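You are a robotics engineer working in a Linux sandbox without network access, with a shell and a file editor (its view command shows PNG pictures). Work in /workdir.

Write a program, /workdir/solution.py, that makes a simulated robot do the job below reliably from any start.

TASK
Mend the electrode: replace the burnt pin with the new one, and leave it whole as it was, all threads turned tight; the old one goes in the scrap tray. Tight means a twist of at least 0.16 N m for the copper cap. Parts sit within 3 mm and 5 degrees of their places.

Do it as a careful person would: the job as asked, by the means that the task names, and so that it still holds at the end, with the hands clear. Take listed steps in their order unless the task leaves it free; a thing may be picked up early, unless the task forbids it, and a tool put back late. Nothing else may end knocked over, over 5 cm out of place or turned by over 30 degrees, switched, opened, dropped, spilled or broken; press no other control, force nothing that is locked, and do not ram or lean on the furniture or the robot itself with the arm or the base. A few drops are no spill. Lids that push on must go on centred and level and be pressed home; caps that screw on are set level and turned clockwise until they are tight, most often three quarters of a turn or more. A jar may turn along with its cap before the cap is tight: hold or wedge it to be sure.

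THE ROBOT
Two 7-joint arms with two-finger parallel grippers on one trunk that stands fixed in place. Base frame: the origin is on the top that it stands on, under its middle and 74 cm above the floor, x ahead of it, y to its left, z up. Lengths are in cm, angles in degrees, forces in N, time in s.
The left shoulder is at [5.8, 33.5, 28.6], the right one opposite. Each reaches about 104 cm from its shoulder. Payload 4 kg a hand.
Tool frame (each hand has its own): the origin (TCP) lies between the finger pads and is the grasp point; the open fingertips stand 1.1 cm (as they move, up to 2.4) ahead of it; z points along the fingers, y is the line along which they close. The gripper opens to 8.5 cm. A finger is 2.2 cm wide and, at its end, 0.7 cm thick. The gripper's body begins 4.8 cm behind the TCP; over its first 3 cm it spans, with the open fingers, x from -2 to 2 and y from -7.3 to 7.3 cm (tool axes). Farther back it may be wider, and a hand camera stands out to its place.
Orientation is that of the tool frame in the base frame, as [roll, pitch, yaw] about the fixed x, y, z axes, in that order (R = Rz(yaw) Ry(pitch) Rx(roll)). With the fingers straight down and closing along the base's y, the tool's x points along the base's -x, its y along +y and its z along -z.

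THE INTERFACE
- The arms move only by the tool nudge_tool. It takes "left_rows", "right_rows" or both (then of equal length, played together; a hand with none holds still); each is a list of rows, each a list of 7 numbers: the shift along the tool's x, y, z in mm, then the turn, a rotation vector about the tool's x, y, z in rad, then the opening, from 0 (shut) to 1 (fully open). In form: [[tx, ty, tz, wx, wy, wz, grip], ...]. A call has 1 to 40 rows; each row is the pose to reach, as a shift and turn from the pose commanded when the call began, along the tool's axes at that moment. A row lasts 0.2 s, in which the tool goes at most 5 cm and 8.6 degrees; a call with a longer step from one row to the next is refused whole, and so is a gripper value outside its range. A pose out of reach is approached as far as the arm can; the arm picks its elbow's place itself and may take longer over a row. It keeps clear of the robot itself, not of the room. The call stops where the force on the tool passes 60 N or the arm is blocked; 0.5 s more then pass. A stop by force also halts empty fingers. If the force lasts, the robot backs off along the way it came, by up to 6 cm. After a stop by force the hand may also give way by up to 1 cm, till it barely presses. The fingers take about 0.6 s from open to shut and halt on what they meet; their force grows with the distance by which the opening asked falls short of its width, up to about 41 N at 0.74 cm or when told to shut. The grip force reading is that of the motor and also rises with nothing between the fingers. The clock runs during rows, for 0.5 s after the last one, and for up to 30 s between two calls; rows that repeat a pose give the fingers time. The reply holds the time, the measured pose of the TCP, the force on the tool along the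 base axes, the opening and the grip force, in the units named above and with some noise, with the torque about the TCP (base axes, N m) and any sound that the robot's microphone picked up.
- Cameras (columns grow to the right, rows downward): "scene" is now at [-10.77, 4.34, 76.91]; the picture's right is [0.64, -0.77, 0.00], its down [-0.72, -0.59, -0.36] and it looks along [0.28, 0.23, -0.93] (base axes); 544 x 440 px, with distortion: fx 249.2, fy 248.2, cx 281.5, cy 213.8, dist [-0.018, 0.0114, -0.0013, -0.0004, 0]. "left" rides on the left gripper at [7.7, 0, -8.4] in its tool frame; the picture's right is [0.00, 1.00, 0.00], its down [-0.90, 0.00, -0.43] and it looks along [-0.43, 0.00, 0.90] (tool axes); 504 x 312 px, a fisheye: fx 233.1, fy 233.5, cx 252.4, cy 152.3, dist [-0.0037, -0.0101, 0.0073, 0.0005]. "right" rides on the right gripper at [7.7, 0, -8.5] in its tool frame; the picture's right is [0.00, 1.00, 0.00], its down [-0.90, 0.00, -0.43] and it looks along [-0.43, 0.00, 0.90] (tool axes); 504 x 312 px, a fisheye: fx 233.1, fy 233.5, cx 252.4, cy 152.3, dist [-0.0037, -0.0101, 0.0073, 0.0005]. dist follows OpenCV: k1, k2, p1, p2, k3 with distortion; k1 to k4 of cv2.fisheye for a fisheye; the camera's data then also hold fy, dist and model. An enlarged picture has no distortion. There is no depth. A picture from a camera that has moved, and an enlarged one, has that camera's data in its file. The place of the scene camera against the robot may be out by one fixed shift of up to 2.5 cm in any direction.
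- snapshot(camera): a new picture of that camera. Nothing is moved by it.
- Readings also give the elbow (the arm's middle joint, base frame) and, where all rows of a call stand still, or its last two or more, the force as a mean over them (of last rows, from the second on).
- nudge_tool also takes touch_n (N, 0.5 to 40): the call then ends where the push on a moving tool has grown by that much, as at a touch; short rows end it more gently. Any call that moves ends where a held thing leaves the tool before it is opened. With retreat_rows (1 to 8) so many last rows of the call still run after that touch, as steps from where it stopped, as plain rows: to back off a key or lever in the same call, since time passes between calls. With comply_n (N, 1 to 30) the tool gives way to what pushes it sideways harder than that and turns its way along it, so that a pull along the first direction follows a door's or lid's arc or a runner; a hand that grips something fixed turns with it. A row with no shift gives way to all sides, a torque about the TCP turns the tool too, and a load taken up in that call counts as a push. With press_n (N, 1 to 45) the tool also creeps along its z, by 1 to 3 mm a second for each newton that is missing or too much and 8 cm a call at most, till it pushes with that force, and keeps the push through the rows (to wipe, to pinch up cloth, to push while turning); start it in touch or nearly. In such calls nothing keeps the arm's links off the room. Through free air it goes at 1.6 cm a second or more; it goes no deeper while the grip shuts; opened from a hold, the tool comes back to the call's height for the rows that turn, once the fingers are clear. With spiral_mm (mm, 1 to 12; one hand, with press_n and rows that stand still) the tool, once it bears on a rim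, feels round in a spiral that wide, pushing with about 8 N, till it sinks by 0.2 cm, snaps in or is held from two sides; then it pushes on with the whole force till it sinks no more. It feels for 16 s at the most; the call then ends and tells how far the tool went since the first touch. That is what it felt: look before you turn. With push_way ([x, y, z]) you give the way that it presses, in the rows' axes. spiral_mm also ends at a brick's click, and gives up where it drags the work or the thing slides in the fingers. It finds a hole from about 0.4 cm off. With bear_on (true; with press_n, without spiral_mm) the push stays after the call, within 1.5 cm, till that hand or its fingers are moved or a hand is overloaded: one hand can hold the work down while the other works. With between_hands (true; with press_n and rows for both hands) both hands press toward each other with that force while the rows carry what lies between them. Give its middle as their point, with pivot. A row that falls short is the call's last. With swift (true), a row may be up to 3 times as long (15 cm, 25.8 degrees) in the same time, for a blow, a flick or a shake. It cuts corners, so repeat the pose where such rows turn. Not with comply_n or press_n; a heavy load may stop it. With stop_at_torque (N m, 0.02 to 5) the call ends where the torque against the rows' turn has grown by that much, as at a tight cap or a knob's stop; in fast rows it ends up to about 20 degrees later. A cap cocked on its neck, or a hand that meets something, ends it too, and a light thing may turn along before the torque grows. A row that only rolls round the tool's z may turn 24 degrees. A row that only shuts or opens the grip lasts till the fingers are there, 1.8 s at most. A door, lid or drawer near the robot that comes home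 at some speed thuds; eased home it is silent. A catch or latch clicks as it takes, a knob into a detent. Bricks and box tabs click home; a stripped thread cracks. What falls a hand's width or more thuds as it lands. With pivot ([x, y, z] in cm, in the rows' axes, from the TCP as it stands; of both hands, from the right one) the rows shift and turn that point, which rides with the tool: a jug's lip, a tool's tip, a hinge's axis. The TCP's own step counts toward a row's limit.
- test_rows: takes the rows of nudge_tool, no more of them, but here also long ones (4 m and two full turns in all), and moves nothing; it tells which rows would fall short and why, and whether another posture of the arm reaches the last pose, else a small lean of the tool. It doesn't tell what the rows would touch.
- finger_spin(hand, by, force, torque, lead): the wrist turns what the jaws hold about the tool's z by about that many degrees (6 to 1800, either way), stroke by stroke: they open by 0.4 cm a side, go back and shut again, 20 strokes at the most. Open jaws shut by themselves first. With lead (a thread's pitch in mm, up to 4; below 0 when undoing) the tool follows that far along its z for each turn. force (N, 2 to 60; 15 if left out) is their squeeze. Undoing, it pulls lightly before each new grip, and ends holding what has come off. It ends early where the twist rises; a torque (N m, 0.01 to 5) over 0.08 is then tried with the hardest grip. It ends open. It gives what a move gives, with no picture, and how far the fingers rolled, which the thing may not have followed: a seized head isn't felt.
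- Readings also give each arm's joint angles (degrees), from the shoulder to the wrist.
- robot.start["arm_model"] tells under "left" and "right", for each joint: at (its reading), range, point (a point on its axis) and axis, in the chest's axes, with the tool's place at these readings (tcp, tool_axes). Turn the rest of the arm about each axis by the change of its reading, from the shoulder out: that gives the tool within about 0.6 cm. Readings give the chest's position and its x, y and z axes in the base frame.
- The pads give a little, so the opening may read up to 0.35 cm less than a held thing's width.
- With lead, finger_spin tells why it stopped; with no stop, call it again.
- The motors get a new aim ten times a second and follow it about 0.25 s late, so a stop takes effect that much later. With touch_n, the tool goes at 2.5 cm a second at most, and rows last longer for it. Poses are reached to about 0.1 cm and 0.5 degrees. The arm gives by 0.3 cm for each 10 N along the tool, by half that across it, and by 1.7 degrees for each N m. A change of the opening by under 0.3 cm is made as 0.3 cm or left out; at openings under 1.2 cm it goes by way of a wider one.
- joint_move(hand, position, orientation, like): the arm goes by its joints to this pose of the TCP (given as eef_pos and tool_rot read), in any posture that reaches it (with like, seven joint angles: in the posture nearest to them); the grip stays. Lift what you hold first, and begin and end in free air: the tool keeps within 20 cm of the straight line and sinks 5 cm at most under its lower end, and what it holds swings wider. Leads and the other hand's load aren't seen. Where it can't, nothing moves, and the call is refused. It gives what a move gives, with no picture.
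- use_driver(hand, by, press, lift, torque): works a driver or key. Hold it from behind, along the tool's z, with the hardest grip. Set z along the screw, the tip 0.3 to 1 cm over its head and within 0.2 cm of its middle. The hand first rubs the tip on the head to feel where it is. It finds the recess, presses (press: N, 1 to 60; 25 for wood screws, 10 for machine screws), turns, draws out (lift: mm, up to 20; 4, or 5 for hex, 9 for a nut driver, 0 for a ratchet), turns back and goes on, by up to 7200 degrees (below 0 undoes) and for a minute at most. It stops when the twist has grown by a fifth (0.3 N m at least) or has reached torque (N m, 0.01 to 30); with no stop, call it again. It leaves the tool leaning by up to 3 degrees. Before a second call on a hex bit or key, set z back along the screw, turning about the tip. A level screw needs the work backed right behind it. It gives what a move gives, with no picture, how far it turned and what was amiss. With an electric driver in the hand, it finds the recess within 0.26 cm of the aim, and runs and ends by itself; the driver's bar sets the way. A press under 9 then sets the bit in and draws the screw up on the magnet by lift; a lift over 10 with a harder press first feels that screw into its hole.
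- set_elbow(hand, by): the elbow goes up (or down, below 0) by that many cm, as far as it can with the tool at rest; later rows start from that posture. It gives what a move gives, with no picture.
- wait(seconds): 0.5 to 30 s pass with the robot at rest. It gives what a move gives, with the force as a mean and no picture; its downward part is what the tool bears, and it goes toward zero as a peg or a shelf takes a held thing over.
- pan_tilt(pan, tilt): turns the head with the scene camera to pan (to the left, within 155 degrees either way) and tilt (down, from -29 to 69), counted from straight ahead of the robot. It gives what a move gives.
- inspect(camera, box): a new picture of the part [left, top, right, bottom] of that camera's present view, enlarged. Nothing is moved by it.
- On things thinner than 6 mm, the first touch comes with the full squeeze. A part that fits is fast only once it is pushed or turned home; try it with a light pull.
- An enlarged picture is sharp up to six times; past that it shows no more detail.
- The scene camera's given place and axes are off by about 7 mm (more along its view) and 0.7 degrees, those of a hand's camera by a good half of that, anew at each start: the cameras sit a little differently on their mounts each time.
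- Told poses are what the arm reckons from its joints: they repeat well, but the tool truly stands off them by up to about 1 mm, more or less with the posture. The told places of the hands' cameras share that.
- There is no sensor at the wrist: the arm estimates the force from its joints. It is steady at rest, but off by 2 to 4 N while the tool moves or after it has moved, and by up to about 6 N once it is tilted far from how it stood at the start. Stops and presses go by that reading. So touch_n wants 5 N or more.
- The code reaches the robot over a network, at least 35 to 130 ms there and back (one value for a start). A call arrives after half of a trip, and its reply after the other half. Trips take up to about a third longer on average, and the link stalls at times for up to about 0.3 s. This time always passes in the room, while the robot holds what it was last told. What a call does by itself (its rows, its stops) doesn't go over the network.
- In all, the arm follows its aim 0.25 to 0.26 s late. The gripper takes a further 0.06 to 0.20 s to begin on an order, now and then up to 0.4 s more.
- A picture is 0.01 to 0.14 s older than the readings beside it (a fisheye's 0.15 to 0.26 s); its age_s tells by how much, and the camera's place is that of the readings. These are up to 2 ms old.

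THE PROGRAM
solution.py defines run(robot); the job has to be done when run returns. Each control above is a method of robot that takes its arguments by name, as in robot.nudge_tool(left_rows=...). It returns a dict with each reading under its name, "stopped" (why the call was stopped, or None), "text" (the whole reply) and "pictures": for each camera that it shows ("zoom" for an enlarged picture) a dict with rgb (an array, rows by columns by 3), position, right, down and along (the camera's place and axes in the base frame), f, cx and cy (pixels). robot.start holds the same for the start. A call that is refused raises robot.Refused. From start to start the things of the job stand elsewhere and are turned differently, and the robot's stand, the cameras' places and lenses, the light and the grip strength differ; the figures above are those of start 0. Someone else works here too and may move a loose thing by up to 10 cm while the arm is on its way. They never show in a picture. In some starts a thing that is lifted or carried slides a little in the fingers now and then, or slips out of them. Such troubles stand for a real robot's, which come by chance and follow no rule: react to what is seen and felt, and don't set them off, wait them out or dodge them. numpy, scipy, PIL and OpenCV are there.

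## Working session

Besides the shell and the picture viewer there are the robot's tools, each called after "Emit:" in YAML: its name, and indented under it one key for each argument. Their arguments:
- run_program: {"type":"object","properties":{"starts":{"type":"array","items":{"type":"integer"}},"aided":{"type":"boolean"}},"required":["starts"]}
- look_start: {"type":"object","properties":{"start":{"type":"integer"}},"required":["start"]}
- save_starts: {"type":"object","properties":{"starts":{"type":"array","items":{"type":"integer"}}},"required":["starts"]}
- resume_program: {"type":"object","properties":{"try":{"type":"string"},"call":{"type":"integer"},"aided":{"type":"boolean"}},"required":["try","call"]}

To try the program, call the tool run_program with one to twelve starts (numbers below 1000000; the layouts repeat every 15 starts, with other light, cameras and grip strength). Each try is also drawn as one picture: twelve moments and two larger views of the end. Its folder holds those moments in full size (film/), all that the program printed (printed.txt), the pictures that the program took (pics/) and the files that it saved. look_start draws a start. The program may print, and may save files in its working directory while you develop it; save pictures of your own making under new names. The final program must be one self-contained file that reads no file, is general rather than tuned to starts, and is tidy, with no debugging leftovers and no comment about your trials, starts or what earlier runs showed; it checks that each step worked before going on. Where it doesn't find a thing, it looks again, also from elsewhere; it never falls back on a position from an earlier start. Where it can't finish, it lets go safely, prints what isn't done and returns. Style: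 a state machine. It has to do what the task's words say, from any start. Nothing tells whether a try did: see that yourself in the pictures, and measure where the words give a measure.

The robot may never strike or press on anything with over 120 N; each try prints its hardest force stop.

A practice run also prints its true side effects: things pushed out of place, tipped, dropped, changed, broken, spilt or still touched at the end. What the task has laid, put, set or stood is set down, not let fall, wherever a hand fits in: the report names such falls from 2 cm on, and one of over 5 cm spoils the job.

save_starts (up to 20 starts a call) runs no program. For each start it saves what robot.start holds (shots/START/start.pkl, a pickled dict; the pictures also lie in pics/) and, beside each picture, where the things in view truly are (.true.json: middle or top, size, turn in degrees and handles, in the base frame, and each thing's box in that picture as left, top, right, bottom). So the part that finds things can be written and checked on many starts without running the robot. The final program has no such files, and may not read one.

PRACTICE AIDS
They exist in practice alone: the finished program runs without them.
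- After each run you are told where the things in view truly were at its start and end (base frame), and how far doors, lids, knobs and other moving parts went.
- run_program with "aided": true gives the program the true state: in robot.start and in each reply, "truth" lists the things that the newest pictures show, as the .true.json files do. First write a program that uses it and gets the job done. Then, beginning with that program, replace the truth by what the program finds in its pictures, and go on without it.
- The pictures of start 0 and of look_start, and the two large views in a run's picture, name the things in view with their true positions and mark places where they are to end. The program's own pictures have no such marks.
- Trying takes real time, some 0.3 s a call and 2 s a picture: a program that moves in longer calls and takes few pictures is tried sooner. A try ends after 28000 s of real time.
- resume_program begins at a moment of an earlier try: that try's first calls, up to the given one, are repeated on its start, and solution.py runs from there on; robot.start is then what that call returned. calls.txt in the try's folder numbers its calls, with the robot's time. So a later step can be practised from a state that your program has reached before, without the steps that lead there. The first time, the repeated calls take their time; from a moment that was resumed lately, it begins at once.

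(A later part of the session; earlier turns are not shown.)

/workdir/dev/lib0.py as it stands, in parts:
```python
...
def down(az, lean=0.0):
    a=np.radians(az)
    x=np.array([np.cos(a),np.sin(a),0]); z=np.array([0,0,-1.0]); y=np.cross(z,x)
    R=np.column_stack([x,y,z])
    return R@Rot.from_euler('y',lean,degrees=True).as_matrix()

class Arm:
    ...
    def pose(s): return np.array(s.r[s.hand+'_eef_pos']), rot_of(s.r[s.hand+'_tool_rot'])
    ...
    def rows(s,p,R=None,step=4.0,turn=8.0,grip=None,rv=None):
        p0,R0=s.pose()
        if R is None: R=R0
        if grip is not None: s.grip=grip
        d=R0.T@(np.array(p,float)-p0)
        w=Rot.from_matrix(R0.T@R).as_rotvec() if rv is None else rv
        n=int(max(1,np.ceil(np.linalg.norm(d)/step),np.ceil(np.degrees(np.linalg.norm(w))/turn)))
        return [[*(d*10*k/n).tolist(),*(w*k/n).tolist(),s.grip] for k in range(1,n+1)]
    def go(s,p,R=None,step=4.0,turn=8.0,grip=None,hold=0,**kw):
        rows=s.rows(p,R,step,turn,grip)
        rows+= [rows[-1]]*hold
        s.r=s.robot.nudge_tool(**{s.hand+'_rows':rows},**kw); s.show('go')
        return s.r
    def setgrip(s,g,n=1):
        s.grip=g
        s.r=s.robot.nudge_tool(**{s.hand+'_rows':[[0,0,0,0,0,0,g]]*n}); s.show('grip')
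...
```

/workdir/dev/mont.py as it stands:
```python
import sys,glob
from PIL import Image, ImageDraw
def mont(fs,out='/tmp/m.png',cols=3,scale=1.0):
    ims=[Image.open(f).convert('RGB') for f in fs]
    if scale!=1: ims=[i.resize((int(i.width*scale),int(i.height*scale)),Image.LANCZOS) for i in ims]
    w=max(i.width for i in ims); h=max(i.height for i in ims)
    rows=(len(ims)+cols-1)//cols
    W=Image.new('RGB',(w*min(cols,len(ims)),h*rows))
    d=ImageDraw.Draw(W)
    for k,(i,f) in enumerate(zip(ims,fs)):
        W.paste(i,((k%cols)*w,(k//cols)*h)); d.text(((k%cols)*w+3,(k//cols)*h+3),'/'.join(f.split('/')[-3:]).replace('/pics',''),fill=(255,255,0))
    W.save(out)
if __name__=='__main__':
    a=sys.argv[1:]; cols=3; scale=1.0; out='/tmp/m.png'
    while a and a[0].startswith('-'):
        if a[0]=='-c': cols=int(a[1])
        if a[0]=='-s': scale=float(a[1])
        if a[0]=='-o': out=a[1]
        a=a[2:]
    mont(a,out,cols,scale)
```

```bash
cd /workdir; grep -v "'name': 'pin'\|'name': 'burnt" runs/006_start0/printed.txt | cut -c1-330;  ls runs/006_start0/pics/*.png;  python3 dev/mont.py $(ls runs/006_start0/pics/*.png | grep -v 000_ | head -9)
```

```text
go t 3.0 p [37.04, 1.99, 30.02] rot [-179.9, -0.1, 90.0] F [0.8, 0.5, -1.1] T [0.05, 0.24, 0.08] w 8.51 gf 0.0 q [59.0, 22.5, 16.4, 80.1, -6.5, 78.4, 47.5] stop None
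   >> right joints allow a turn about the tool's z of: [270.0, -140.0]
go t 6.0 p [29.9, 10.05, 27.95] rot [179.9, -0.1, -0.1] F [0.2, -0.2, -0.5] T [0.23, 0.21, 0.12] w 8.51 gf 0.0 q [81.1, 28.2, 33.2, 78.1, -15.2, 78.2, -48.0] stop None
   >> right joints allow a turn about the tool's z of: [160.0, -280.0]
go t 7.9 p [27.08, 22.96, 13.99] rot [179.9, 35.0, 0.1] F [-0.3, -0.1, -0.7] T [0.29, 0.0, -0.05] w 8.51 gf 0.1 q [60.6, 64.0, 18.1, 41.2, -42.4, 100.4, -47.7] stop None
   >> right joints allow a turn about the tool's z of: [130.0, -240.0]
go t 10.0 p [19.48, 23.0, 16.0] rot [180.0, -0.2, -0.2] F [0.5, -0.6, 0.7] T [0.18, 0.13, 0.04] w 5.12 gf 0.0 q [93.2, 45.5, 33.4, 71.3, -24.5, 70.1, -59.9] stop None
   >> right joints allow a turn about the tool's z of: [120.0, -280.0]
go t 11.7 p [19.48, 23.0, 9.67] rot [-179.9, 0.1, 0.2] F [0.6, 1.0, -1.0] T [-0.12, 0.3, 0.01] w 5.12 gf 0.0 q [92.2, 49.5, 30.9, 75.5, -26.4, 61.9, -57.7] stop None
   >> right joints allow a turn about the tool's z of: [110.0, -290.0]
go t 12.9 p [19.49, 23.0, 9.69] rot [-179.9, 0.1, 0.2] F [0.4, 0.9, -1.2] T [-0.11, 0.27, 0.02] w 5.12 gf 0.1 q [92.2, 49.5, 30.9, 75.5, -26.4, 61.9, -57.7] stop None
   >> right joints allow a turn about the tool's z of: [110.0, -290.0]
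       {'name': 'copper cap', 'centre': [19.5, 23.0, 8.5], 'size': [3.0, 3.5, 3.5], 'yaw': 90.0, 'tilt': 0, 'foot_top_z': [6.7, 10.2]}
grip t 14.1 p [19.48, 22.97, 9.7] rot [180.0, 0.1, -0.2] F [-0.7, 0.4, -0.2] T [-0.19, 0.15, 0.04] w 3.01 gf 41.2 q [92.8, 49.8, 32.2, 75.5, -27.4, 62.4, -57.4] stop None
   >> right joints allow a turn about the tool's z of: [110.0, -290.0]
       {'name': 'copper cap', 'centre': [19.5, 23.0, 8.5], 'size': [3.0, 3.5, 3.5], 'yaw': 90.0, 'tilt': 0, 'foot_top_z': [6.7, 10.2]}
finger_spin t 35.0 p [19.61, 23.08, 9.78] rot [-179.9, 0.2, -120.6] F [-0.2, 0.9, 0.3] T [0.07, 0.1, 0.05] w 4.56 gf 0.1 q [60.2, 51.7, -32.4, 73.6, 28.4, 62.5, 143.8] stop None
   >> fingers rolled: -240.0 | strokes: 3
       {'name': 'copper cap', 'centre': [19.5, 23.0, 8.6], 'size': [3.0, 3.5, 3.5], 'yaw': -30.0, 'tilt': 0, 'foot_top_z': [6.8, 10.3]}
finger_spin t 70.4 p [19.55, 23.05, 9.93] rot [180.0, -0.2, 119.7] F [0.5, 1.2, -0.1] T [0.11, 0.22, 0.0] w 4.56 gf 0.0 q [70.4, 47.7, -11.1, 74.2, 9.4, 58.9, 36.9] stop None
   >> fingers rolled: -240.0 | strokes: 3
       {'name': 'copper cap', 'centre': [19.5, 23.0, 8.7], 'size': [3.0, 3.5, 3.5], 'yaw': -150.0, 'tilt': 0, 'foot_top_z': [6.9, 10.4]}
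finger_spin t 96.5 p [19.58, 23.0, 10.01] rot [-179.8, -0.4, 179.8] F [0.2, -0.1, -1.9] T [0.16, 0.22, -0.01] w 4.56 gf 0.1 q [61.4, 51.0, -29.4, 73.1, 25.1, 62.5, 86.5] stop None
   >> fingers rolled: -240.0 | strokes: 3
       {'name': 'copper cap', 'centre': [19.5, 23.0, 8.8], 'size': [3.0, 3.5, 3.5], 'yaw': 90.0, 'tilt': 0, 'foot_top_z': [7.0, 10.5]}
finger_spin t 119.9 p [19.57, 23.0, 10.13] rot [-179.7, -0.4, -120.1] F [0.2, 0.5, -1.4] T [0.05, 0.21, -0.11] w 4.56 gf 0.1 q [55.4, 55.4, -44.7, 72.5, 38.9, 67.8, 137.8] stop None
   >> fingers rolled: -240.0 | strokes: 3
       {'name': 'copper cap', 'centre': [19.5, 23.0, 8.9], 'size': [3.0, 3.5, 3.5], 'yaw': -30.0, 'tilt': 0, 'foot_top_z': [7.1, 10.6]}
finger_spin t 169.6 p [19.56, 22.96, 10.22] rot [179.9, 0.8, 57.0] F [0.1, -0.7, -1.5] T [0.27, 0.16, -0.06] w 4.56 gf 0.1 q [73.5, 47.6, -5.0, 73.0, 4.0, 60.4, -22.0] stop it turns too hard, or the strokes slip, at about 1.13 N m
   >> fingers rolled: -218.0 | strokes: 5 | stopped: it turns too hard, or the strokes slip, at about 1.13 N m
       {'name': 'copper cap', 'centre': [19.5, 23.0, 8.9], 'size': [3.0, 3.5, 3.5], 'yaw': -178.0, 'tilt': 0, 'foot_top_z': [7.2, 10.7]}
finger_spin t 187.9 p [19.61, 22.99, 10.74] rot [179.7, -0.3, -93.2] F [0.1, 1.0, -2.8] T [-0.01, 0.11, 0.05] w 3.01 gf 40.9 q [52.0, 58.2, -53.8, 72.1, 46.0, 71.9, 160.9] stop it has come off its thread and is still held
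   >> fingers rolled: -211.0 | strokes: 3 | stopped: it has come off its thread and is still held
       {'name': 'copper cap', 'centre': [19.5, 23.1, 9.4], 'size': [3.0, 3.5, 3.5], 'yaw': -4.0, 'tilt': 1, 'foot_top_z': [7.6, 11.2]}
runs/006_start0/pics/000_left.png
runs/006_start0/pics/000_right.png
runs/006_start0/pics/000_scene.png
runs/006_start0/pics/005_right.png
runs/006_start0/pics/006_zoom.png
runs/006_start0/pics/011_right.png
runs/006_start0/pics/013_right.png
runs/006_start0/pics/016_right.png
runs/006_start0/pics/019_right.png
runs/006_start0/pics/022_right.png
runs/006_start0/pics/025_right.png
runs/006_start0/pics/028_right.png
runs/006_start0/pics/031_right.png
```

View /tmp/m.png

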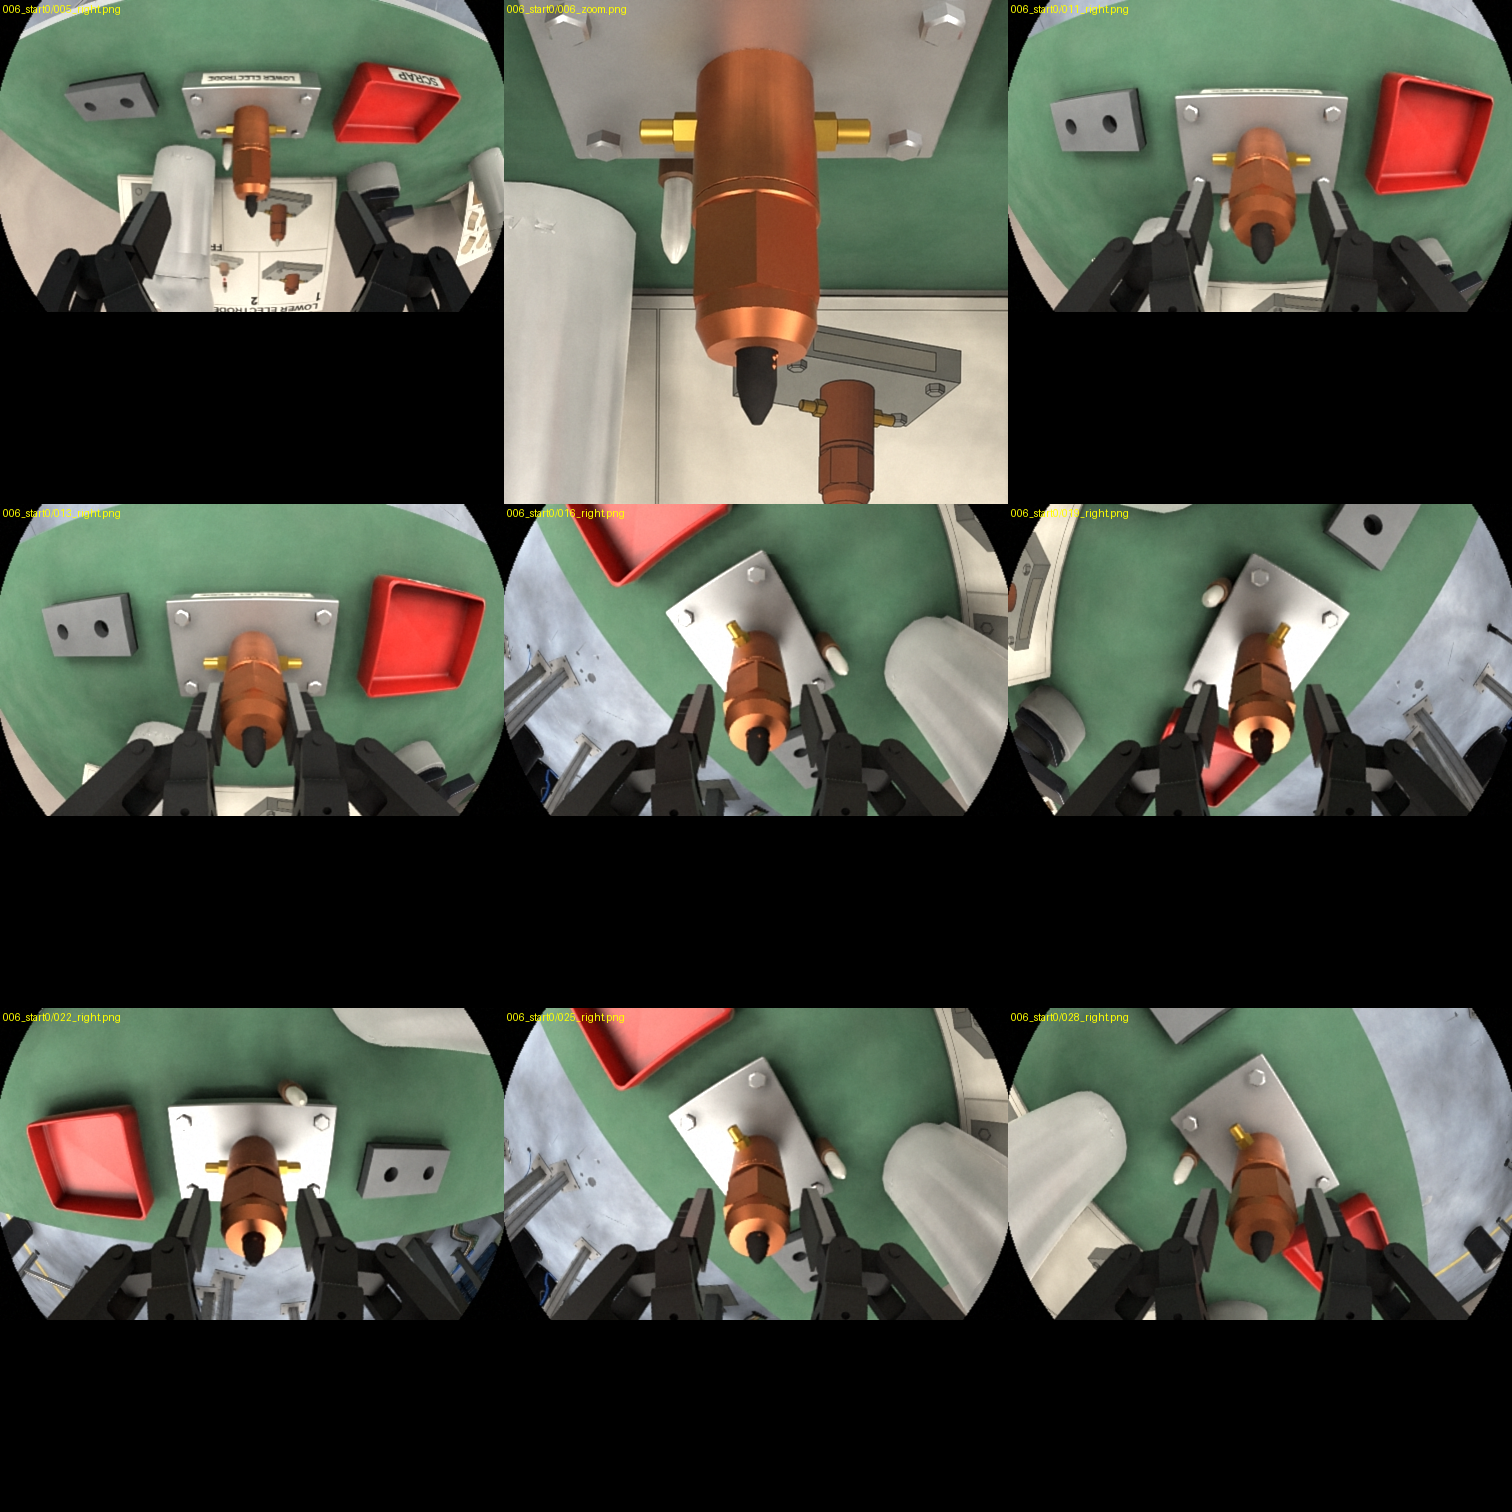

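```bash
cd /workdir; tail -5 runs/006_start0/calls.txt; cat dev/lib0.py > solution.py; cat >> solution.py <<'EOF'

def tr(r,names=('pin','copper cap','burnt pin')):
    for t in r.get('truth',[]):
        if t['name'] in names: print('      ',{k:v for k,v in t.items() if k!='box'})
def run(robot):
    A=Arm(robot,'right')
    A.r=robot.wait(seconds=0.5); A.grip=0.0
    p,R=A.pose()
    for dz in (1,2,3,5,7):
        A.go([19.5,23,p[2]+dz],R,step=0.5,hold=2)
        tr(robot.snapshot(camera='right'))
    A.go([23,15,20],down(0),hold=2)
    robot.inspect(camera='right',box=[180,140,324,290])
    A.go([10,12,20],down(0),hold=2)
    A.go([10,12,5],down(0),hold=2,step=2)
    A.go([10,12,1.5],down(0),step=0.3,touch_n=6)
    tr(robot.snapshot(camera='right'))
    A.setgrip(0.6)
    tr(robot.snapshot(camera='right'))
    A.go([10,12,16],down(0),hold=2)
    tr(robot.snapshot(camera='right'))
    A.go([19.5,23,17],down(0),hold=2)
    tr(robot.snapshot(camera='right'))
    robot.inspect(camera='right',box=[190,100,314,220])
    A.go([26,23,13],down(0,-40),hold=2)
    tr(robot.snapshot(camera='right'))
    robot.inspect(camera='right',box=[180,110,324,220])
    A.go([19.5,23,17],down(0),hold=2,grip=0.35)
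    A.go([19.5,23,11.5],down(0),hold=2,step=1)
    A.setgrip(0.0)
    tr(robot.snapshot(camera='right'))
    for dz in (0.5,1,2,3,5):
        A.go([19.5,23,11.5+dz],down(0),step=0.5,hold=2)
    tr(robot.snapshot(camera='right'))
    robot.inspect(camera='right',box=[190,130,314,280])
EOF
```

```text
19 120.0 s snapshot
20 169.6 s finger_spin
21 169.6 s snapshot
22 187.9 s finger_spin
23 187.9 s snapshot
```

Emit:
resume_program:
  try: "006_start0"
  call: 23
  aided: true

```text
start 0: the program crashed; ended at 201 s after 16 calls; force stops 0; side effects: le cap is still touched; picture: runs/007_start0/film.png
truly, at the start (base frame, cm): pin middle [14.7, 25.6, 2.8], turned -63.0 degrees; copper cap middle [19.5, 23.0, 8.5], turned 90.0 degrees; burnt pin middle [19.5, 23.0, 9.1], turned 90.0 degrees; scrap top [20.5, 7.0, 0.4], turned 90.0 degrees; scrap tray middle [20.5, 7.0, 1.4], turned 90.0 degrees; pin stand middle [21.5, 38.0, 0.8], turned 90.0 degrees
truly, at the end (base frame, cm): pin middle [14.7, 25.6, 2.8], turned -63.0 degrees; copper cap middle [20.2, 20.2, 17.1], turned 27.0 degrees; burnt pin middle [19.5, 23.0, 9.1], turned 90.0 degrees; scrap top [20.5, 7.0, 0.4], turned 90.0 degrees; scrap tray middle [20.5, 7.0, 1.4], turned 90.0 degrees; pin stand middle [21.5, 38.0, 0.8], turned 90.0 degrees; electrode leaflet middle [-10.2, 28.2, 13.3], turned 89.0 degrees
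53.7, -56.1, 66.8, 42.5, 79.9, 163.7] stop None
   >> right joints allow a turn about the tool's z of: [360.0, -20.0]
       {'name': 'pin', 'centre': [14.7, 25.6, 2.8], 'size': [1.4, 1.4, 5.6], 'yaw': -63.0, 'tilt': 0, 'foot_top_z': [0.0, 5.6]}
       {'name': 'copper cap', 'centre': [19.4, 23.0, 16.4], 'size': [3.0, 3.5, 3.5], 'yaw': -4.0, 'tilt': 1, 'foot_top_z': [14.6, 18.2]}
       {'name': 'burnt pin', 'centre': [19.5, 23.0, 9.1], 'size': [1.4, 1.4, 5.6], 'yaw': 90.0, 'tilt': 0, 'foot_top_z': [6.3, 11.9]}
go t 199.4 p [20.65, 20.45, 18.42] rot [179.6, -0.2, -63.4] F [1.1, 0.5, -2.1] T [0.11, 0.19, 0.15] w 3.01 gf 40.7 q [47.8, 82.7, -116.2, 71.7, 90.7, 117.3, 175.5] stop None
   >> right hand out of reach, approached as far as the arm can: row 5 (row 5: joint 6, 7 at its end (1 is at the shoulder); short by 0.8 cm and 9.0 degrees) | right joints allow a turn about the tool's z of: [350.0, 0.0]
go t 200.2 p [20.35, 20.2, 18.44] rot [179.7, -0.2, -62.8] F [1.6, -0.1, -1.2] T [0.2, 0.32, 0.12] w 3.01 gf 40.7 q [47.7, 82.7, -116.2, 72.5, 90.2, 117.3, 175.1] stop None
   >> right hand out of reach, approached as far as the arm can: row 1 (row 1: joint 6, 7 at its end (1 is at the shoulder); short by 1.4 cm and 7.0 degrees) | right joints allow a turn about the tool's z of: [350.0, 0.0]
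go t 201.0 p [20.26, 20.12, 18.4] rot [179.6, -0.2, -62.3] F [0.3, 1.0, -2.6] T [0.0, 0.21, 0.05] w 3.01 gf 40.6 q [47.7, 82.7, -116.1, 72.8, 90.1, 117.2, 175.4] stop None
   >> right hand out of reach, approached as far as the arm can: row 1 (row 1: joint 6, 7 at its end (1 is at the shoulder); short by 1.8 cm and 6.0 degrees) | right joints allow a turn about the tool's z of: [350.0, 0.0]
Traceback (most recent call last):
  File "solution.py", line 53, in run
    A.go([10,12,1.5],down(0),step=0.3,touch_n=6)
    ~~~~^^^^^^^^^^^^^^^^^^^^^^^^^^^^^^^^^^^^^^^^
  File "solution.py", line 31, in go
    s.r=s.robot.nudge_tool(**{s.hand+'_rows':rows},**kw); s.show('go')
        ~~~~~~~~~~~~~~~~~~^^^^^^^^^^^^^^^^^^^^^^^^^^^^^^
Refused: the rows must be a list of 1 to 40 entries
```

```bash
cd /workdir; python3 - <<'EOF'
s=open('solution.py').read()
s=s.replace("    A.go([23,15,20],down(0),hold=2)\n","    A.go([23,18,20],down(170),hold=0)\n    A.go([23,15,20],down(90),hold=0)\n    A.go([23,15,20],down(0),hold=2)\n")
s=s.replace("for dz in (1,2,3,5,7):","for dz in (2,7):")
open('solution.py','w').write(s)
EOF
grep -v "'name': 'pin'" runs/007_start0/printed.txt | grep -v allow| cut -c1-230 | head -20
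```

```text
go t 190.6 p [19.48, 23.0, 11.77] rot [179.8, -0.3, -93.2] F [1.1, -0.9, -2.3] T [0.33, 0.41, 0.0] w 3.01 gf 40.4 q [52.1, 57.5, -54.2, 71.5, 45.4, 72.9, 161.1] stop None
       {'name': 'copper cap', 'centre': [19.4, 23.1, 10.5], 'size': [3.0, 3.5, 3.5], 'yaw': -4.0, 'tilt': 1, 'foot_top_z': [8.7, 12.3]}
       {'name': 'burnt pin', 'centre': [19.5, 23.0, 9.1], 'size': [1.4, 1.4, 5.6], 'yaw': 90.0, 'tilt': 0, 'foot_top_z': [6.3, 11.9]}
go t 192.0 p [19.48, 22.98, 12.77] rot [179.7, -0.3, -93.2] F [0.6, 1.3, -2.3] T [0.03, 0.18, -0.11] w 3.01 gf 41.1 q [52.1, 56.8, -54.6, 70.9, 44.9, 74.0, 161.5] stop None
       {'name': 'copper cap', 'centre': [19.4, 23.1, 11.4], 'size': [3.0, 3.5, 3.5], 'yaw': -4.0, 'tilt': 1, 'foot_top_z': [9.7, 13.2]}
       {'name': 'burnt pin', 'centre': [19.5, 23.0, 9.1], 'size': [1.4, 1.4, 5.6], 'yaw': 90.0, 'tilt': 0, 'foot_top_z': [6.3, 11.9]}
go t 193.4 p [19.57, 23.07, 13.74] rot [179.8, -0.3, -93.2] F [0.7, 0.3, -2.0] T [0.1, 0.36, -0.04] w 3.01 gf 40.4 q [52.1, 56.2, -54.9, 70.0, 44.4, 75.2, 162.1] stop None
       {'name': 'copper cap', 'centre': [19.5, 23.1, 12.4], 'size': [3.0, 3.5, 3.5], 'yaw': -4.0, 'tilt': 1, 'foot_top_z': [10.7, 14.2]}
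       {'name': 'burnt pin', 'centre': [19.5, 23.0, 9.1], 'size': [1.4, 1.4, 5.6], 'yaw': 90.0, 'tilt': 0, 'foot_top_z': [6.3, 11.9]}
go t 195.3 p [19.49, 22.96, 15.74] rot [179.7, -0.3, -93.2] F [-0.2, 0.0, -2.0] T [0.24, 0.21, -0.04] w 3.01 gf 41.1 q [52.1, 54.9, -55.5, 68.7, 43.4, 77.4, 162.8] stop None
       {'name': 'copper cap', 'centre': [19.4, 23.0, 14.4], 'size': [3.0, 3.5, 3.5], 'yaw': -4.0, 'tilt': 1, 'foot_top_z': [12.6, 16.2]}
       {'name': 'burnt pin', 'centre': [19.5, 23.0, 9.1], 'size': [1.4, 1.4, 5.6], 'yaw': 90.0, 'tilt': 0, 'foot_top_z': [6.3, 11.9]}
go t 197.3 p [19.48, 22.98, 17.74] rot [179.7, -0.3, -93.2] F [0.2, 0.8, -3.4] T [0.11, 0.25, 0.03] w 3.01 gf 40.9 q [52.3, 53.7, -56.1, 66.8, 42.5, 79.9, 163.7] stop None
       {'name': 'copper cap', 'centre': [19.4, 23.0, 16.4], 'size': [3.0, 3.5, 3.5], 'yaw': -4.0, 'tilt': 1, 'foot_top_z': [14.6, 18.2]}
       {'name': 'burnt pin', 'centre': [19.5, 23.0, 9.1], 'size': [1.4, 1.4, 5.6], 'yaw': 90.0, 'tilt': 0, 'foot_top_z': [6.3, 11.9]}
go t 199.4 p [20.65, 20.45, 18.42] rot [179.6, -0.2, -63.4] F [1.1, 0.5, -2.1] T [0.11, 0.19, 0.15] w 3.01 gf 40.7 q [47.8, 82.7, -116.2, 71.7, 90.7, 117.3, 175.5] stop None
go t 200.2 p [20.35, 20.2, 18.44] rot [179.7, -0.2, -62.8] F [1.6, -0.1, -1.2] T [0.2, 0.32, 0.12] w 3.01 gf 40.7 q [47.7, 82.7, -116.2, 72.5, 90.2, 117.3, 175.1] stop None
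go t 201.0 p [20.26, 20.12, 18.4] rot [179.6, -0.2, -62.3] F [0.3, 1.0, -2.6] T [0.0, 0.21, 0.05] w 3.01 gf 40.6 q [47.7, 82.7, -116.1, 72.8, 90.1, 117.2, 175.4] stop None
Traceback (most recent call last):
```

Emit:
resume_program:
  try: "006_start0"
  call: 23
  aided: true

```text
start 0: the program ran to its end; ended at 229 s after 34 calls; force stops 0; side effects: le pin old is still touched; picture: runs/008_start0/film.png
truly, at the start (base frame, cm): pin middle [14.7, 25.6, 2.8], turned -63.0 degrees; copper cap middle [19.5, 23.0, 8.5], turned 90.0 degrees; burnt pin middle [19.5, 23.0, 9.1], turned 90.0 degrees; scrap top [20.5, 7.0, 0.4], turned 90.0 degrees; scrap tray middle [20.5, 7.0, 1.4], turned 90.0 degrees; pin stand middle [21.5, 38.0, 0.8], turned 90.0 degrees
truly, at the end (base frame, cm): pin middle [14.7, 25.6, 2.8], turned -63.0 degrees; copper cap middle [9.9, 12.1, 1.8], turned 90.0 degrees; burnt pin middle [19.5, 23.0, 14.1], turned 90.0 degrees; scrap top [20.5, 7.0, 0.4], turned 90.0 degrees; pin stand middle [21.5, 38.0, 0.8], turned 90.0 degrees; scrap tray middle [20.5, 7.0, 1.4], turned 90.0 degrees; electrode leaflet middle [-10.2, 28.2, 13.3], turned 89.0 degrees
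 the tool's z of: [120.0, -280.0]
go t 220.6 p [19.47, 22.96, 11.44] rot [179.9, 0.0, 0.2] F [1.1, 0.6, -0.3] T [0.0, 0.42, -0.04] w 2.96 gf 0.0 q [77.7, 45.8, 2.6, 73.7, -2.1, 60.6, -74.7] stop None
   >> right joints allow a turn about the tool's z of: [130.0, -290.0]
grip t 221.8 p [19.47, 22.97, 11.46] rot [180.0, 0.0, 0.2] F [0.9, 0.9, 0.1] T [-0.01, 0.39, -0.06] w 0.96 gf 40.9 q [77.7, 45.8, 2.6, 73.7, -2.1, 60.6, -74.7] stop None
   >> right joints allow a turn about the tool's z of: [130.0, -290.0]
       {'name': 'pin', 'centre': [14.7, 25.6, 2.8], 'size': [1.4, 1.4, 5.6], 'yaw': -63.0, 'tilt': 0, 'foot_top_z': [0.0, 5.6]}
       {'name': 'copper cap', 'centre': [9.9, 12.1, 1.8], 'size': [3.0, 3.5, 3.5], 'yaw': 90.0, 'tilt': 0, 'foot_top_z': [0.0, 3.5]}
       {'name': 'burnt pin', 'centre': [19.5, 23.0, 9.1], 'size': [1.4, 1.4, 5.6], 'yaw': 90.0, 'tilt': 1, 'foot_top_z': [6.3, 11.9]}
go t 223.2 p [19.54, 22.97, 11.97] rot [179.9, 0.1, 0.2] F [0.0, 0.6, -1.7] T [0.0, 0.18, -0.12] w 0.96 gf 40.7 q [77.6, 45.5, 2.6, 73.2, -2.1, 61.4, -74.6] stop None
   >> right joints allow a turn about the tool's z of: [130.0, -290.0]
go t 224.5 p [19.51, 23.0, 12.53] rot [179.9, 0.1, -0.3] F [-1.0, 0.4, -1.3] T [0.18, 0.08, -0.11] w 0.96 gf 40.7 q [77.7, 45.1, 2.7, 72.8, -2.2, 62.2, -75.1] stop None
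   >> right joints allow a turn about the tool's z of: [120.0, -290.0]
go t 225.9 p [19.47, 23.01, 13.47] rot [-179.8, -0.3, 0.2] F [0.2, 0.4, -1.1] T [0.12, 0.27, -0.05] w 0.96 gf 40.5 q [77.9, 44.3, 2.8, 72.6, -1.9, 62.8, -74.9] stop None
   >> right joints allow a turn about the tool's z of: [120.0, -290.0]
go t 227.4 p [19.51, 23.02, 14.52] rot [179.8, 0.1, 0.2] F [0.1, 0.4, -1.5] T [0.03, 0.16, -0.02] w 0.96 gf 41.0 q [77.6, 44.0, 2.6, 71.2, -2.1, 65.1, -74.7] stop None
   >> right joints allow a turn about the tool's z of: [120.0, -290.0]
go t 229.1 p [19.49, 22.97, 16.47] rot [179.8, 0.1, -0.3] F [0.6, 0.4, -1.9] T [0.03, 0.3, 0.05] w 0.96 gf 40.7 q [77.7, 42.8, 2.8, 69.6, -2.1, 67.9, -75.2] stop None
   >> right joints allow a turn about the tool's z of: [120.0, -290.0]
       {'name': 'pin', 'centre': [14.7, 25.6, 2.8], 'size': [1.4, 1.4, 5.6], 'yaw': -63.0, 'tilt': 0, 'foot_top_z': [0.0, 5.6]}
       {'name': 'copper cap', 'centre': [9.9, 12.1, 1.8], 'size': [3.0, 3.5, 3.5], 'yaw': 90.0, 'tilt': 0, 'foot_top_z': [0.0, 3.5]}
       {'name': 'burnt pin', 'centre': [19.5, 23.0, 14.1], 'size': [1.4, 1.4, 5.6], 'yaw': 90.0, 'tilt': 0, 'foot_top_z': [11.3, 16.9]}
```

```bash
cd /workdir; grep -v "'name': 'pin'" runs/008_start0/printed.txt | grep -v "^   >> right joints allow"| cut -c1-260 | head -40; ls runs/008_start0/pics/*.png;  python3 dev/mont.py $(ls runs/008_start0/pics/*zoom.png)  -c 4
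```

```text
go t 190.9 p [19.5, 23.02, 12.78] rot [179.7, -0.3, -93.2] F [0.8, 0.6, -2.3] T [0.09, 0.3, -0.03] w 3.01 gf 41.1 q [52.1, 56.8, -54.6, 70.8, 44.9, 74.1, 161.6] stop None
       {'name': 'copper cap', 'centre': [19.4, 23.1, 11.5], 'size': [3.0, 3.5, 3.5], 'yaw': -4.0, 'tilt': 1, 'foot_top_z': [9.7, 13.3]}
go t 193.9 p [19.5, 22.98, 17.71] rot [179.8, -0.3, -93.2] F [-0.2, 1.0, -3.1] T [-0.05, 0.16, -0.07] w 3.01 gf 41.0 q [52.3, 53.7, -56.1, 66.9, 42.5, 79.8, 163.7] stop None
       {'name': 'copper cap', 'centre': [19.4, 23.0, 16.4], 'size': [3.0, 3.5, 3.5], 'yaw': -4.0, 'tilt': 1, 'foot_top_z': [14.6, 18.2]}
       {'name': 'burnt pin', 'centre': [19.5, 23.0, 9.1], 'size': [1.4, 1.4, 5.6], 'yaw': 90.0, 'tilt': 0, 'foot_top_z': [6.3, 11.9]}
go t 197.1 p [23.0, 17.96, 20.01] rot [180.0, -0.3, 169.9] F [0.0, 0.8, -3.1] T [0.12, 0.18, 0.01] w 3.01 gf 40.7 q [51.9, 40.9, -36.4, 75.2, 23.8, 71.6, 80.9] stop None
go t 199.7 p [22.97, 15.11, 20.0] rot [-180.0, 0.2, 90.2] F [-0.5, 0.8, -3.2] T [-0.01, 0.13, 0.01] w 3.01 gf 40.8 q [60.1, 33.8, -17.4, 81.8, 10.6, 66.1, 11.2] stop None
go t 203.0 p [23.02, 14.95, 20.02] rot [-179.8, 0.0, 0.0] F [1.1, 0.9, -2.0] T [0.03, 0.32, -0.05] w 3.01 gf 41.0 q [72.9, 31.9, 4.2, 83.1, -2.5, 64.8, -68.2] stop None
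go t 204.8 p [9.99, 11.96, 19.95] rot [179.8, -0.2, 0.0] F [0.7, 0.4, -2.0] T [0.09, 0.21, 0.07] w 3.01 gf 41.1 q [86.6, 25.3, 2.4, 94.7, -0.9, 60.2, -83.9] stop None
go t 207.4 p [10.0, 12.02, 5.02] rot [-179.9, 0.1, 0.0] F [-0.2, 0.8, -1.5] T [-0.04, 0.16, 0.11] w 3.01 gf 41.3 q [85.7, 39.0, 1.5, 104.6, -1.8, 36.4, -83.1] stop None
go t 209.4 p [10.02, 12.08, 3.62] rot [-179.9, 0.1, 0.0] F [-0.1, 0.0, 0.1] T [0.01, 0.22, 0.04] w 3.01 gf 40.8 q [85.7, 40.7, 1.5, 104.9, -1.9, 34.4, -82.9] stop stopped in row 7 (right hand): the force on the tool changed by as much as was asked; the command
       {'name': 'copper cap', 'centre': [9.9, 12.1, 1.8], 'size': [3.0, 3.5, 3.5], 'yaw': 90.0, 'tilt': 1, 'foot_top_z': [0.0, 3.6]}
       {'name': 'burnt pin', 'centre': [19.5, 23.0, 9.1], 'size': [1.4, 1.4, 5.6], 'yaw': 90.0, 'tilt': 0, 'foot_top_z': [6.3, 11.9]}
grip t 210.4 p [10.02, 12.08, 3.61] rot [-179.9, 0.1, 0.0] F [0.3, 0.5, -0.1] T [0.02, 0.22, 0.04] w 5.15 gf 0.1 q [85.6, 40.7, 1.5, 104.9, -1.9, 34.4, -82.9] stop None
       {'name': 'copper cap', 'centre': [9.9, 12.1, 1.8], 'size': [3.0, 3.5, 3.5], 'yaw': 90.0, 'tilt': 0, 'foot_top_z': [0.0, 3.5]}
       {'name': 'burnt pin', 'centre': [19.5, 23.0, 9.1], 'size': [1.4, 1.4, 5.6], 'yaw': 90.0, 'tilt': 0, 'foot_top_z': [6.3, 11.9]}
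go t 212.2 p [9.99, 12.0, 16.05] rot [180.0, -0.2, 0.0] F [0.5, -0.5, -1.6] T [0.28, 0.29, 0.02] w 5.15 gf 0.0 q [86.4, 28.1, 2.2, 98.4, -1.0, 53.5, -83.9] stop None
       {'name': 'copper cap', 'centre': [9.9, 12.1, 1.8], 'size': [3.0, 3.5, 3.5], 'yaw': 90.0, 'tilt': 0, 'foot_top_z': [0.0, 3.5]}
       {'name': 'burnt pin', 'centre': [19.5, 23.0, 9.1], 'size': [1.4, 1.4, 5.6], 'yaw': 90.0, 'tilt': 0, 'foot_top_z': [6.3, 11.9]}
go t 214.0 p [19.5, 23.05, 16.91] rot [179.8, -0.1, 0.0] F [-0.4, 0.5, 0.0] T [0.23, 0.18, -0.01] w 5.15 gf 0.1 q [77.8, 42.6, 2.7, 69.1, -1.9, 68.4, -75.1] stop None
       {'name': 'copper cap', 'centre': [9.9, 12.1, 1.8], 'size': [3.0, 3.5, 3.5], 'yaw': 90.0, 'tilt': 0, 'foot_top_z': [0.0, 3.5]}
       {'name': 'burnt pin', 'centre': [19.5, 23.0, 9.1], 'size': [1.4, 1.4, 5.6], 'yaw': 90.0, 'tilt': 0, 'foot_top_z': [6.3, 11.9]}
go t 216.2 p [25.99, 22.92, 12.93] rot [-179.8, 40.2, 0.2] F [-1.6, -1.8, -0.7] T [0.51, -0.11, -0.13] w 5.15 gf 0.0 q [51.0, 67.0, -11.3, 39.8, -22.9, 96.4, -55.4] stop None
       {'name': 'copper cap', 'centre': [9.9, 12.1, 1.8], 'size': [3.0, 3.5, 3.5], 'yaw': 90.0, 'tilt': 0, 'foot_top_z': [0.0, 3.5]}
       {'name': 'burnt pin', 'centre': [19.5, 23.0, 9.1], 'size': [1.4, 1.4, 5.6], 'yaw': 90.0, 'tilt': 0, 'foot_top_z': [6.3, 11.9]}
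go t 218.5 p [19.5, 23.06, 17.1] rot [-179.9, 0.0, -0.3] F [1.9, 0.8, -1.0] T [0.04, 0.41, 0.05] w 2.96 gf 0.1 q [77.8, 42.3, 2.9, 69.4, -2.1, 68.2, -75.2] stop None
go t 220.6 p [19.47, 22.96, 11.44] rot [179.9, 0.0, 0.2] F [1.1, 0.6, -0.3] T [0.0, 0.42, -0.04] w 2.96 gf 0.0 q [77.7, 45.8, 2.6, 73.7, -2.1, 60.6, -74.7] stop None
grip t 221.8 p [19.47, 22.97, 11.46] rot [180.0, 0.0, 0.2] F [0.9, 0.9, 0.1] T [-0.01, 0.39, -0.06] w 0.96 gf 40.9 q [77.7, 45.8, 2.6, 73.7, -2.1, 60.6, -74.7] stop None
       {'name': 'copper cap', 'centre': [9.9, 12.1, 1.8], 'size': [3.0, 3.5, 3.5], 'yaw': 90.0, 'tilt': 0, 'foot_top_z': [0.0, 3.5]}
       {'name': 'burnt pin', 'centre': [19.5, 23.0, 9.1], 'size': [1.4, 1.4, 5.6], 'yaw': 90.0, 'tilt': 1, 'foot_top_z': [6.3, 11.9]}
go t 223.2 p [19.54, 22.97, 11.97] rot [179.9, 0.1, 0.2] F [0.0, 0.6, -1.7] T [0.0, 0.18, -0.12] w 0.96 gf 40.7 q [77.6, 45.5, 2.6, 73.2, -2.1, 61.4, -74.6] stop None
go t 224.5 p [19.51, 23.0, 12.53] rot [179.9, 0.1, -0.3] F [-1.0, 0.4, -1.3] T [0.18, 0.08, -0.11] w 0.96 gf 40.7 q [77.7, 45.1, 2.7, 72.8, -2.2, 62.2, -75.1] stop None
go t 225.9 p [19.47, 23.01, 13.47] rot [-179.8, -0.3, 0.2] F [0.2, 0.4, -1.1] T [0.12, 0.27, -0.05] w 0.96 gf 40.5 q [77.9, 44.3, 2.8, 72.6, -1.9, 62.8, -74.9] stop None
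go t 227.4 p [19.51, 23.02, 14.52] rot [179.8, 0.1, 0.2] F [0.1, 0.4, -1.5] T [0.03, 0.16, -0.02] w 0.96 gf 41.0 q [77.6, 44.0, 2.6, 71.2, -2.1, 65.1, -74.7] stop None
go t 229.1 p [19.49, 22.97, 16.47] rot [179.8, 0.1, -0.3] F [0.6, 0.4, -1.9] T [0.03, 0.3, 0.05] w 0.96 gf 40.7 q [77.7, 42.8, 2.8, 69.6, -2.1, 67.9, -75.2] stop None
       {'name': 'copper cap', 'centre': [9.9, 12.1, 1.8], 'size': [3.0, 3.5, 3.5], 'yaw': 90.0, 'tilt': 0, 'foot_top_z': [0.0, 3.5]}
       {'name': 'burnt pin', 'centre': [19.5, 23.0, 14.1], 'size': [1.4, 1.4, 5.6], 'yaw': 90.0, 'tilt': 0, 'foot_top_z': [11.3, 16.9]}
runs/008_start0/pics/033_right.png
runs/008_start0/pics/036_right.png
runs/008_start0/pics/038_right.png
runs/008_start0/pics/043_zoom.png
runs/008_start0/pics/047_right.png
runs/008_start0/pics/050_right.png
runs/008_start0/pics/052_right.png
runs/008_start0/pics/054_right.png
runs/008_start0/pics/055_zoom.png
runs/008_start0/pics/057_right.png
runs/008_start0/pics/058_zoom.png
runs/008_start0/pics/063_right.png
runs/008_start0/pics/069_right.png
runs/008_start0/pics/070_zoom.pngTraceback (most recent call last):
  File "/workdir/dev/mont.py", line 20, in <module>
    mont(a,out,cols,scale)
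    ~~~~^^^^^^^^^^^^^^^^^^
  File "/workdir/dev/mont.py", line 4, in mont
    ims=[Image.open(f).convert('RGB') for f in fs]
         ~~~~~~~~~~^^^
    fp = builtins.open(filename, "rb")
FileNotFoundError: [Errno 2] No such file or directory: '-c'
```

```bash
cd /workdir; python3 dev/mont.py -c 3 runs/008_start0/pics/*zoom.png runs/008_start0/pics/052_right.png runs/008_start0/pics/069_right.png; grep stopped runs/008_start0/printed.txt
```

```text
go t 209.4 p [10.02, 12.08, 3.62] rot [-179.9, 0.1, 0.0] F [-0.1, 0.0, 0.1] T [0.01, 0.22, 0.04] w 3.01 gf 40.8 q [85.7, 40.7, 1.5, 104.9, -1.9, 34.4, -82.9] stop stopped in row 7 (right hand): the force on the tool changed by as much as was asked; the commanded pose now lies on the row's line, as far along as the tool got
   >> right joints allow a turn about the tool's z of: [120.0, -320.0] | stopped in row 7 (right hand): the force on the tool changed by as much as was asked; the commanded pose now lies on the row's line, as far along as the tool got
```

View /tmp/m.png

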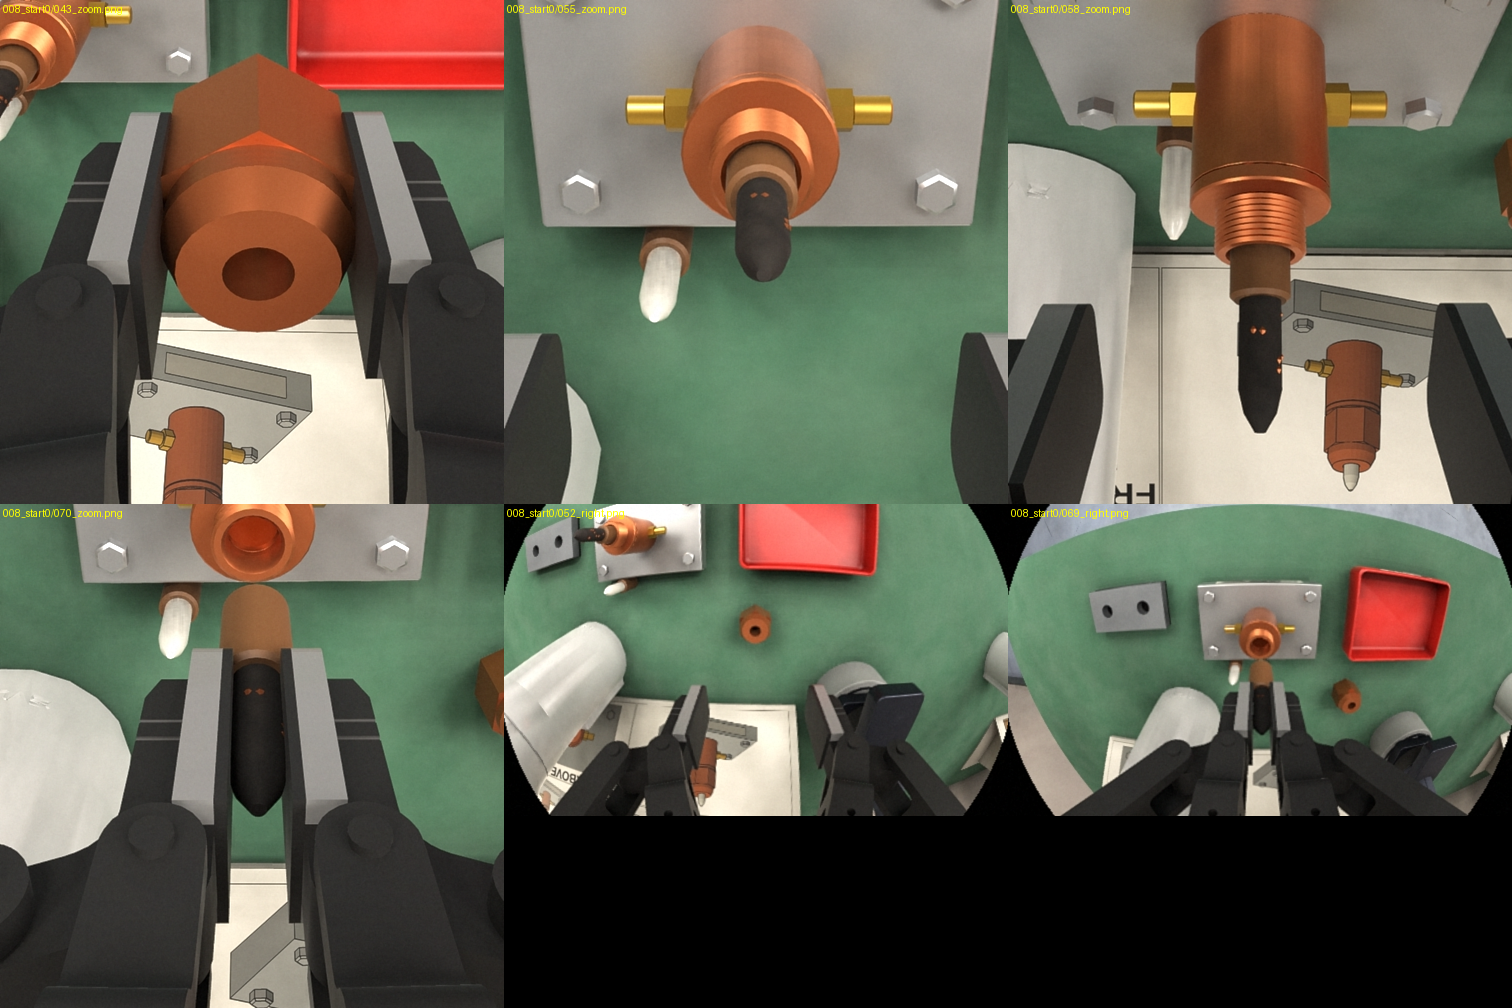

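```bash
cd /workdir; cat dev/lib0.py > solution.py; cat >> solution.py <<'EOF'

def run(robot):
    A=Arm(robot,'right'); B=Arm(robot,'left')
    r=robot.test_rows(right_rows=A.rows([14,5,5],down(100),step=50,turn=90)); print(r)
    r=robot.test_rows(right_rows=A.rows([12,-25,5],down(100),step=50,turn=90)); print(r)
    A.go([37,2,30],down(90))
    A.go([22,-2,22],down(0),hold=2)
    for g in (1.0,0.6,0.3,0.0):
        A.setgrip(g,3)
        robot.snapshot(camera='right')
        if g==1.0:
            robot.inspect(camera='right',box=[90,180,190,280]); robot.inspect(camera='right',box=[315,180,415,280])
        else:
            robot.inspect(camera='right',box=[160,170,345,290])
    A.go([30,0,15],down(0),hold=2,grip=0.3)
    B.r=A.r
    B.go([42,55,30],down(90))
    B.go([42,50,25],down(0))
    B.go([38,40,22],down(-90))
    B.go([36,28,16],down(-90,60),hold=2)
    robot.snapshot(camera='left')
    robot.inspect(camera='left',box=[160,30,345,220])
    A.r=B.r
    A.go([30,0,15],down(90),hold=2,grip=0.3)
    robot.snapshot(camera='left')
    robot.inspect(camera='left',box=[160,30,345,220])
EOF
```

```text
(no output)
```

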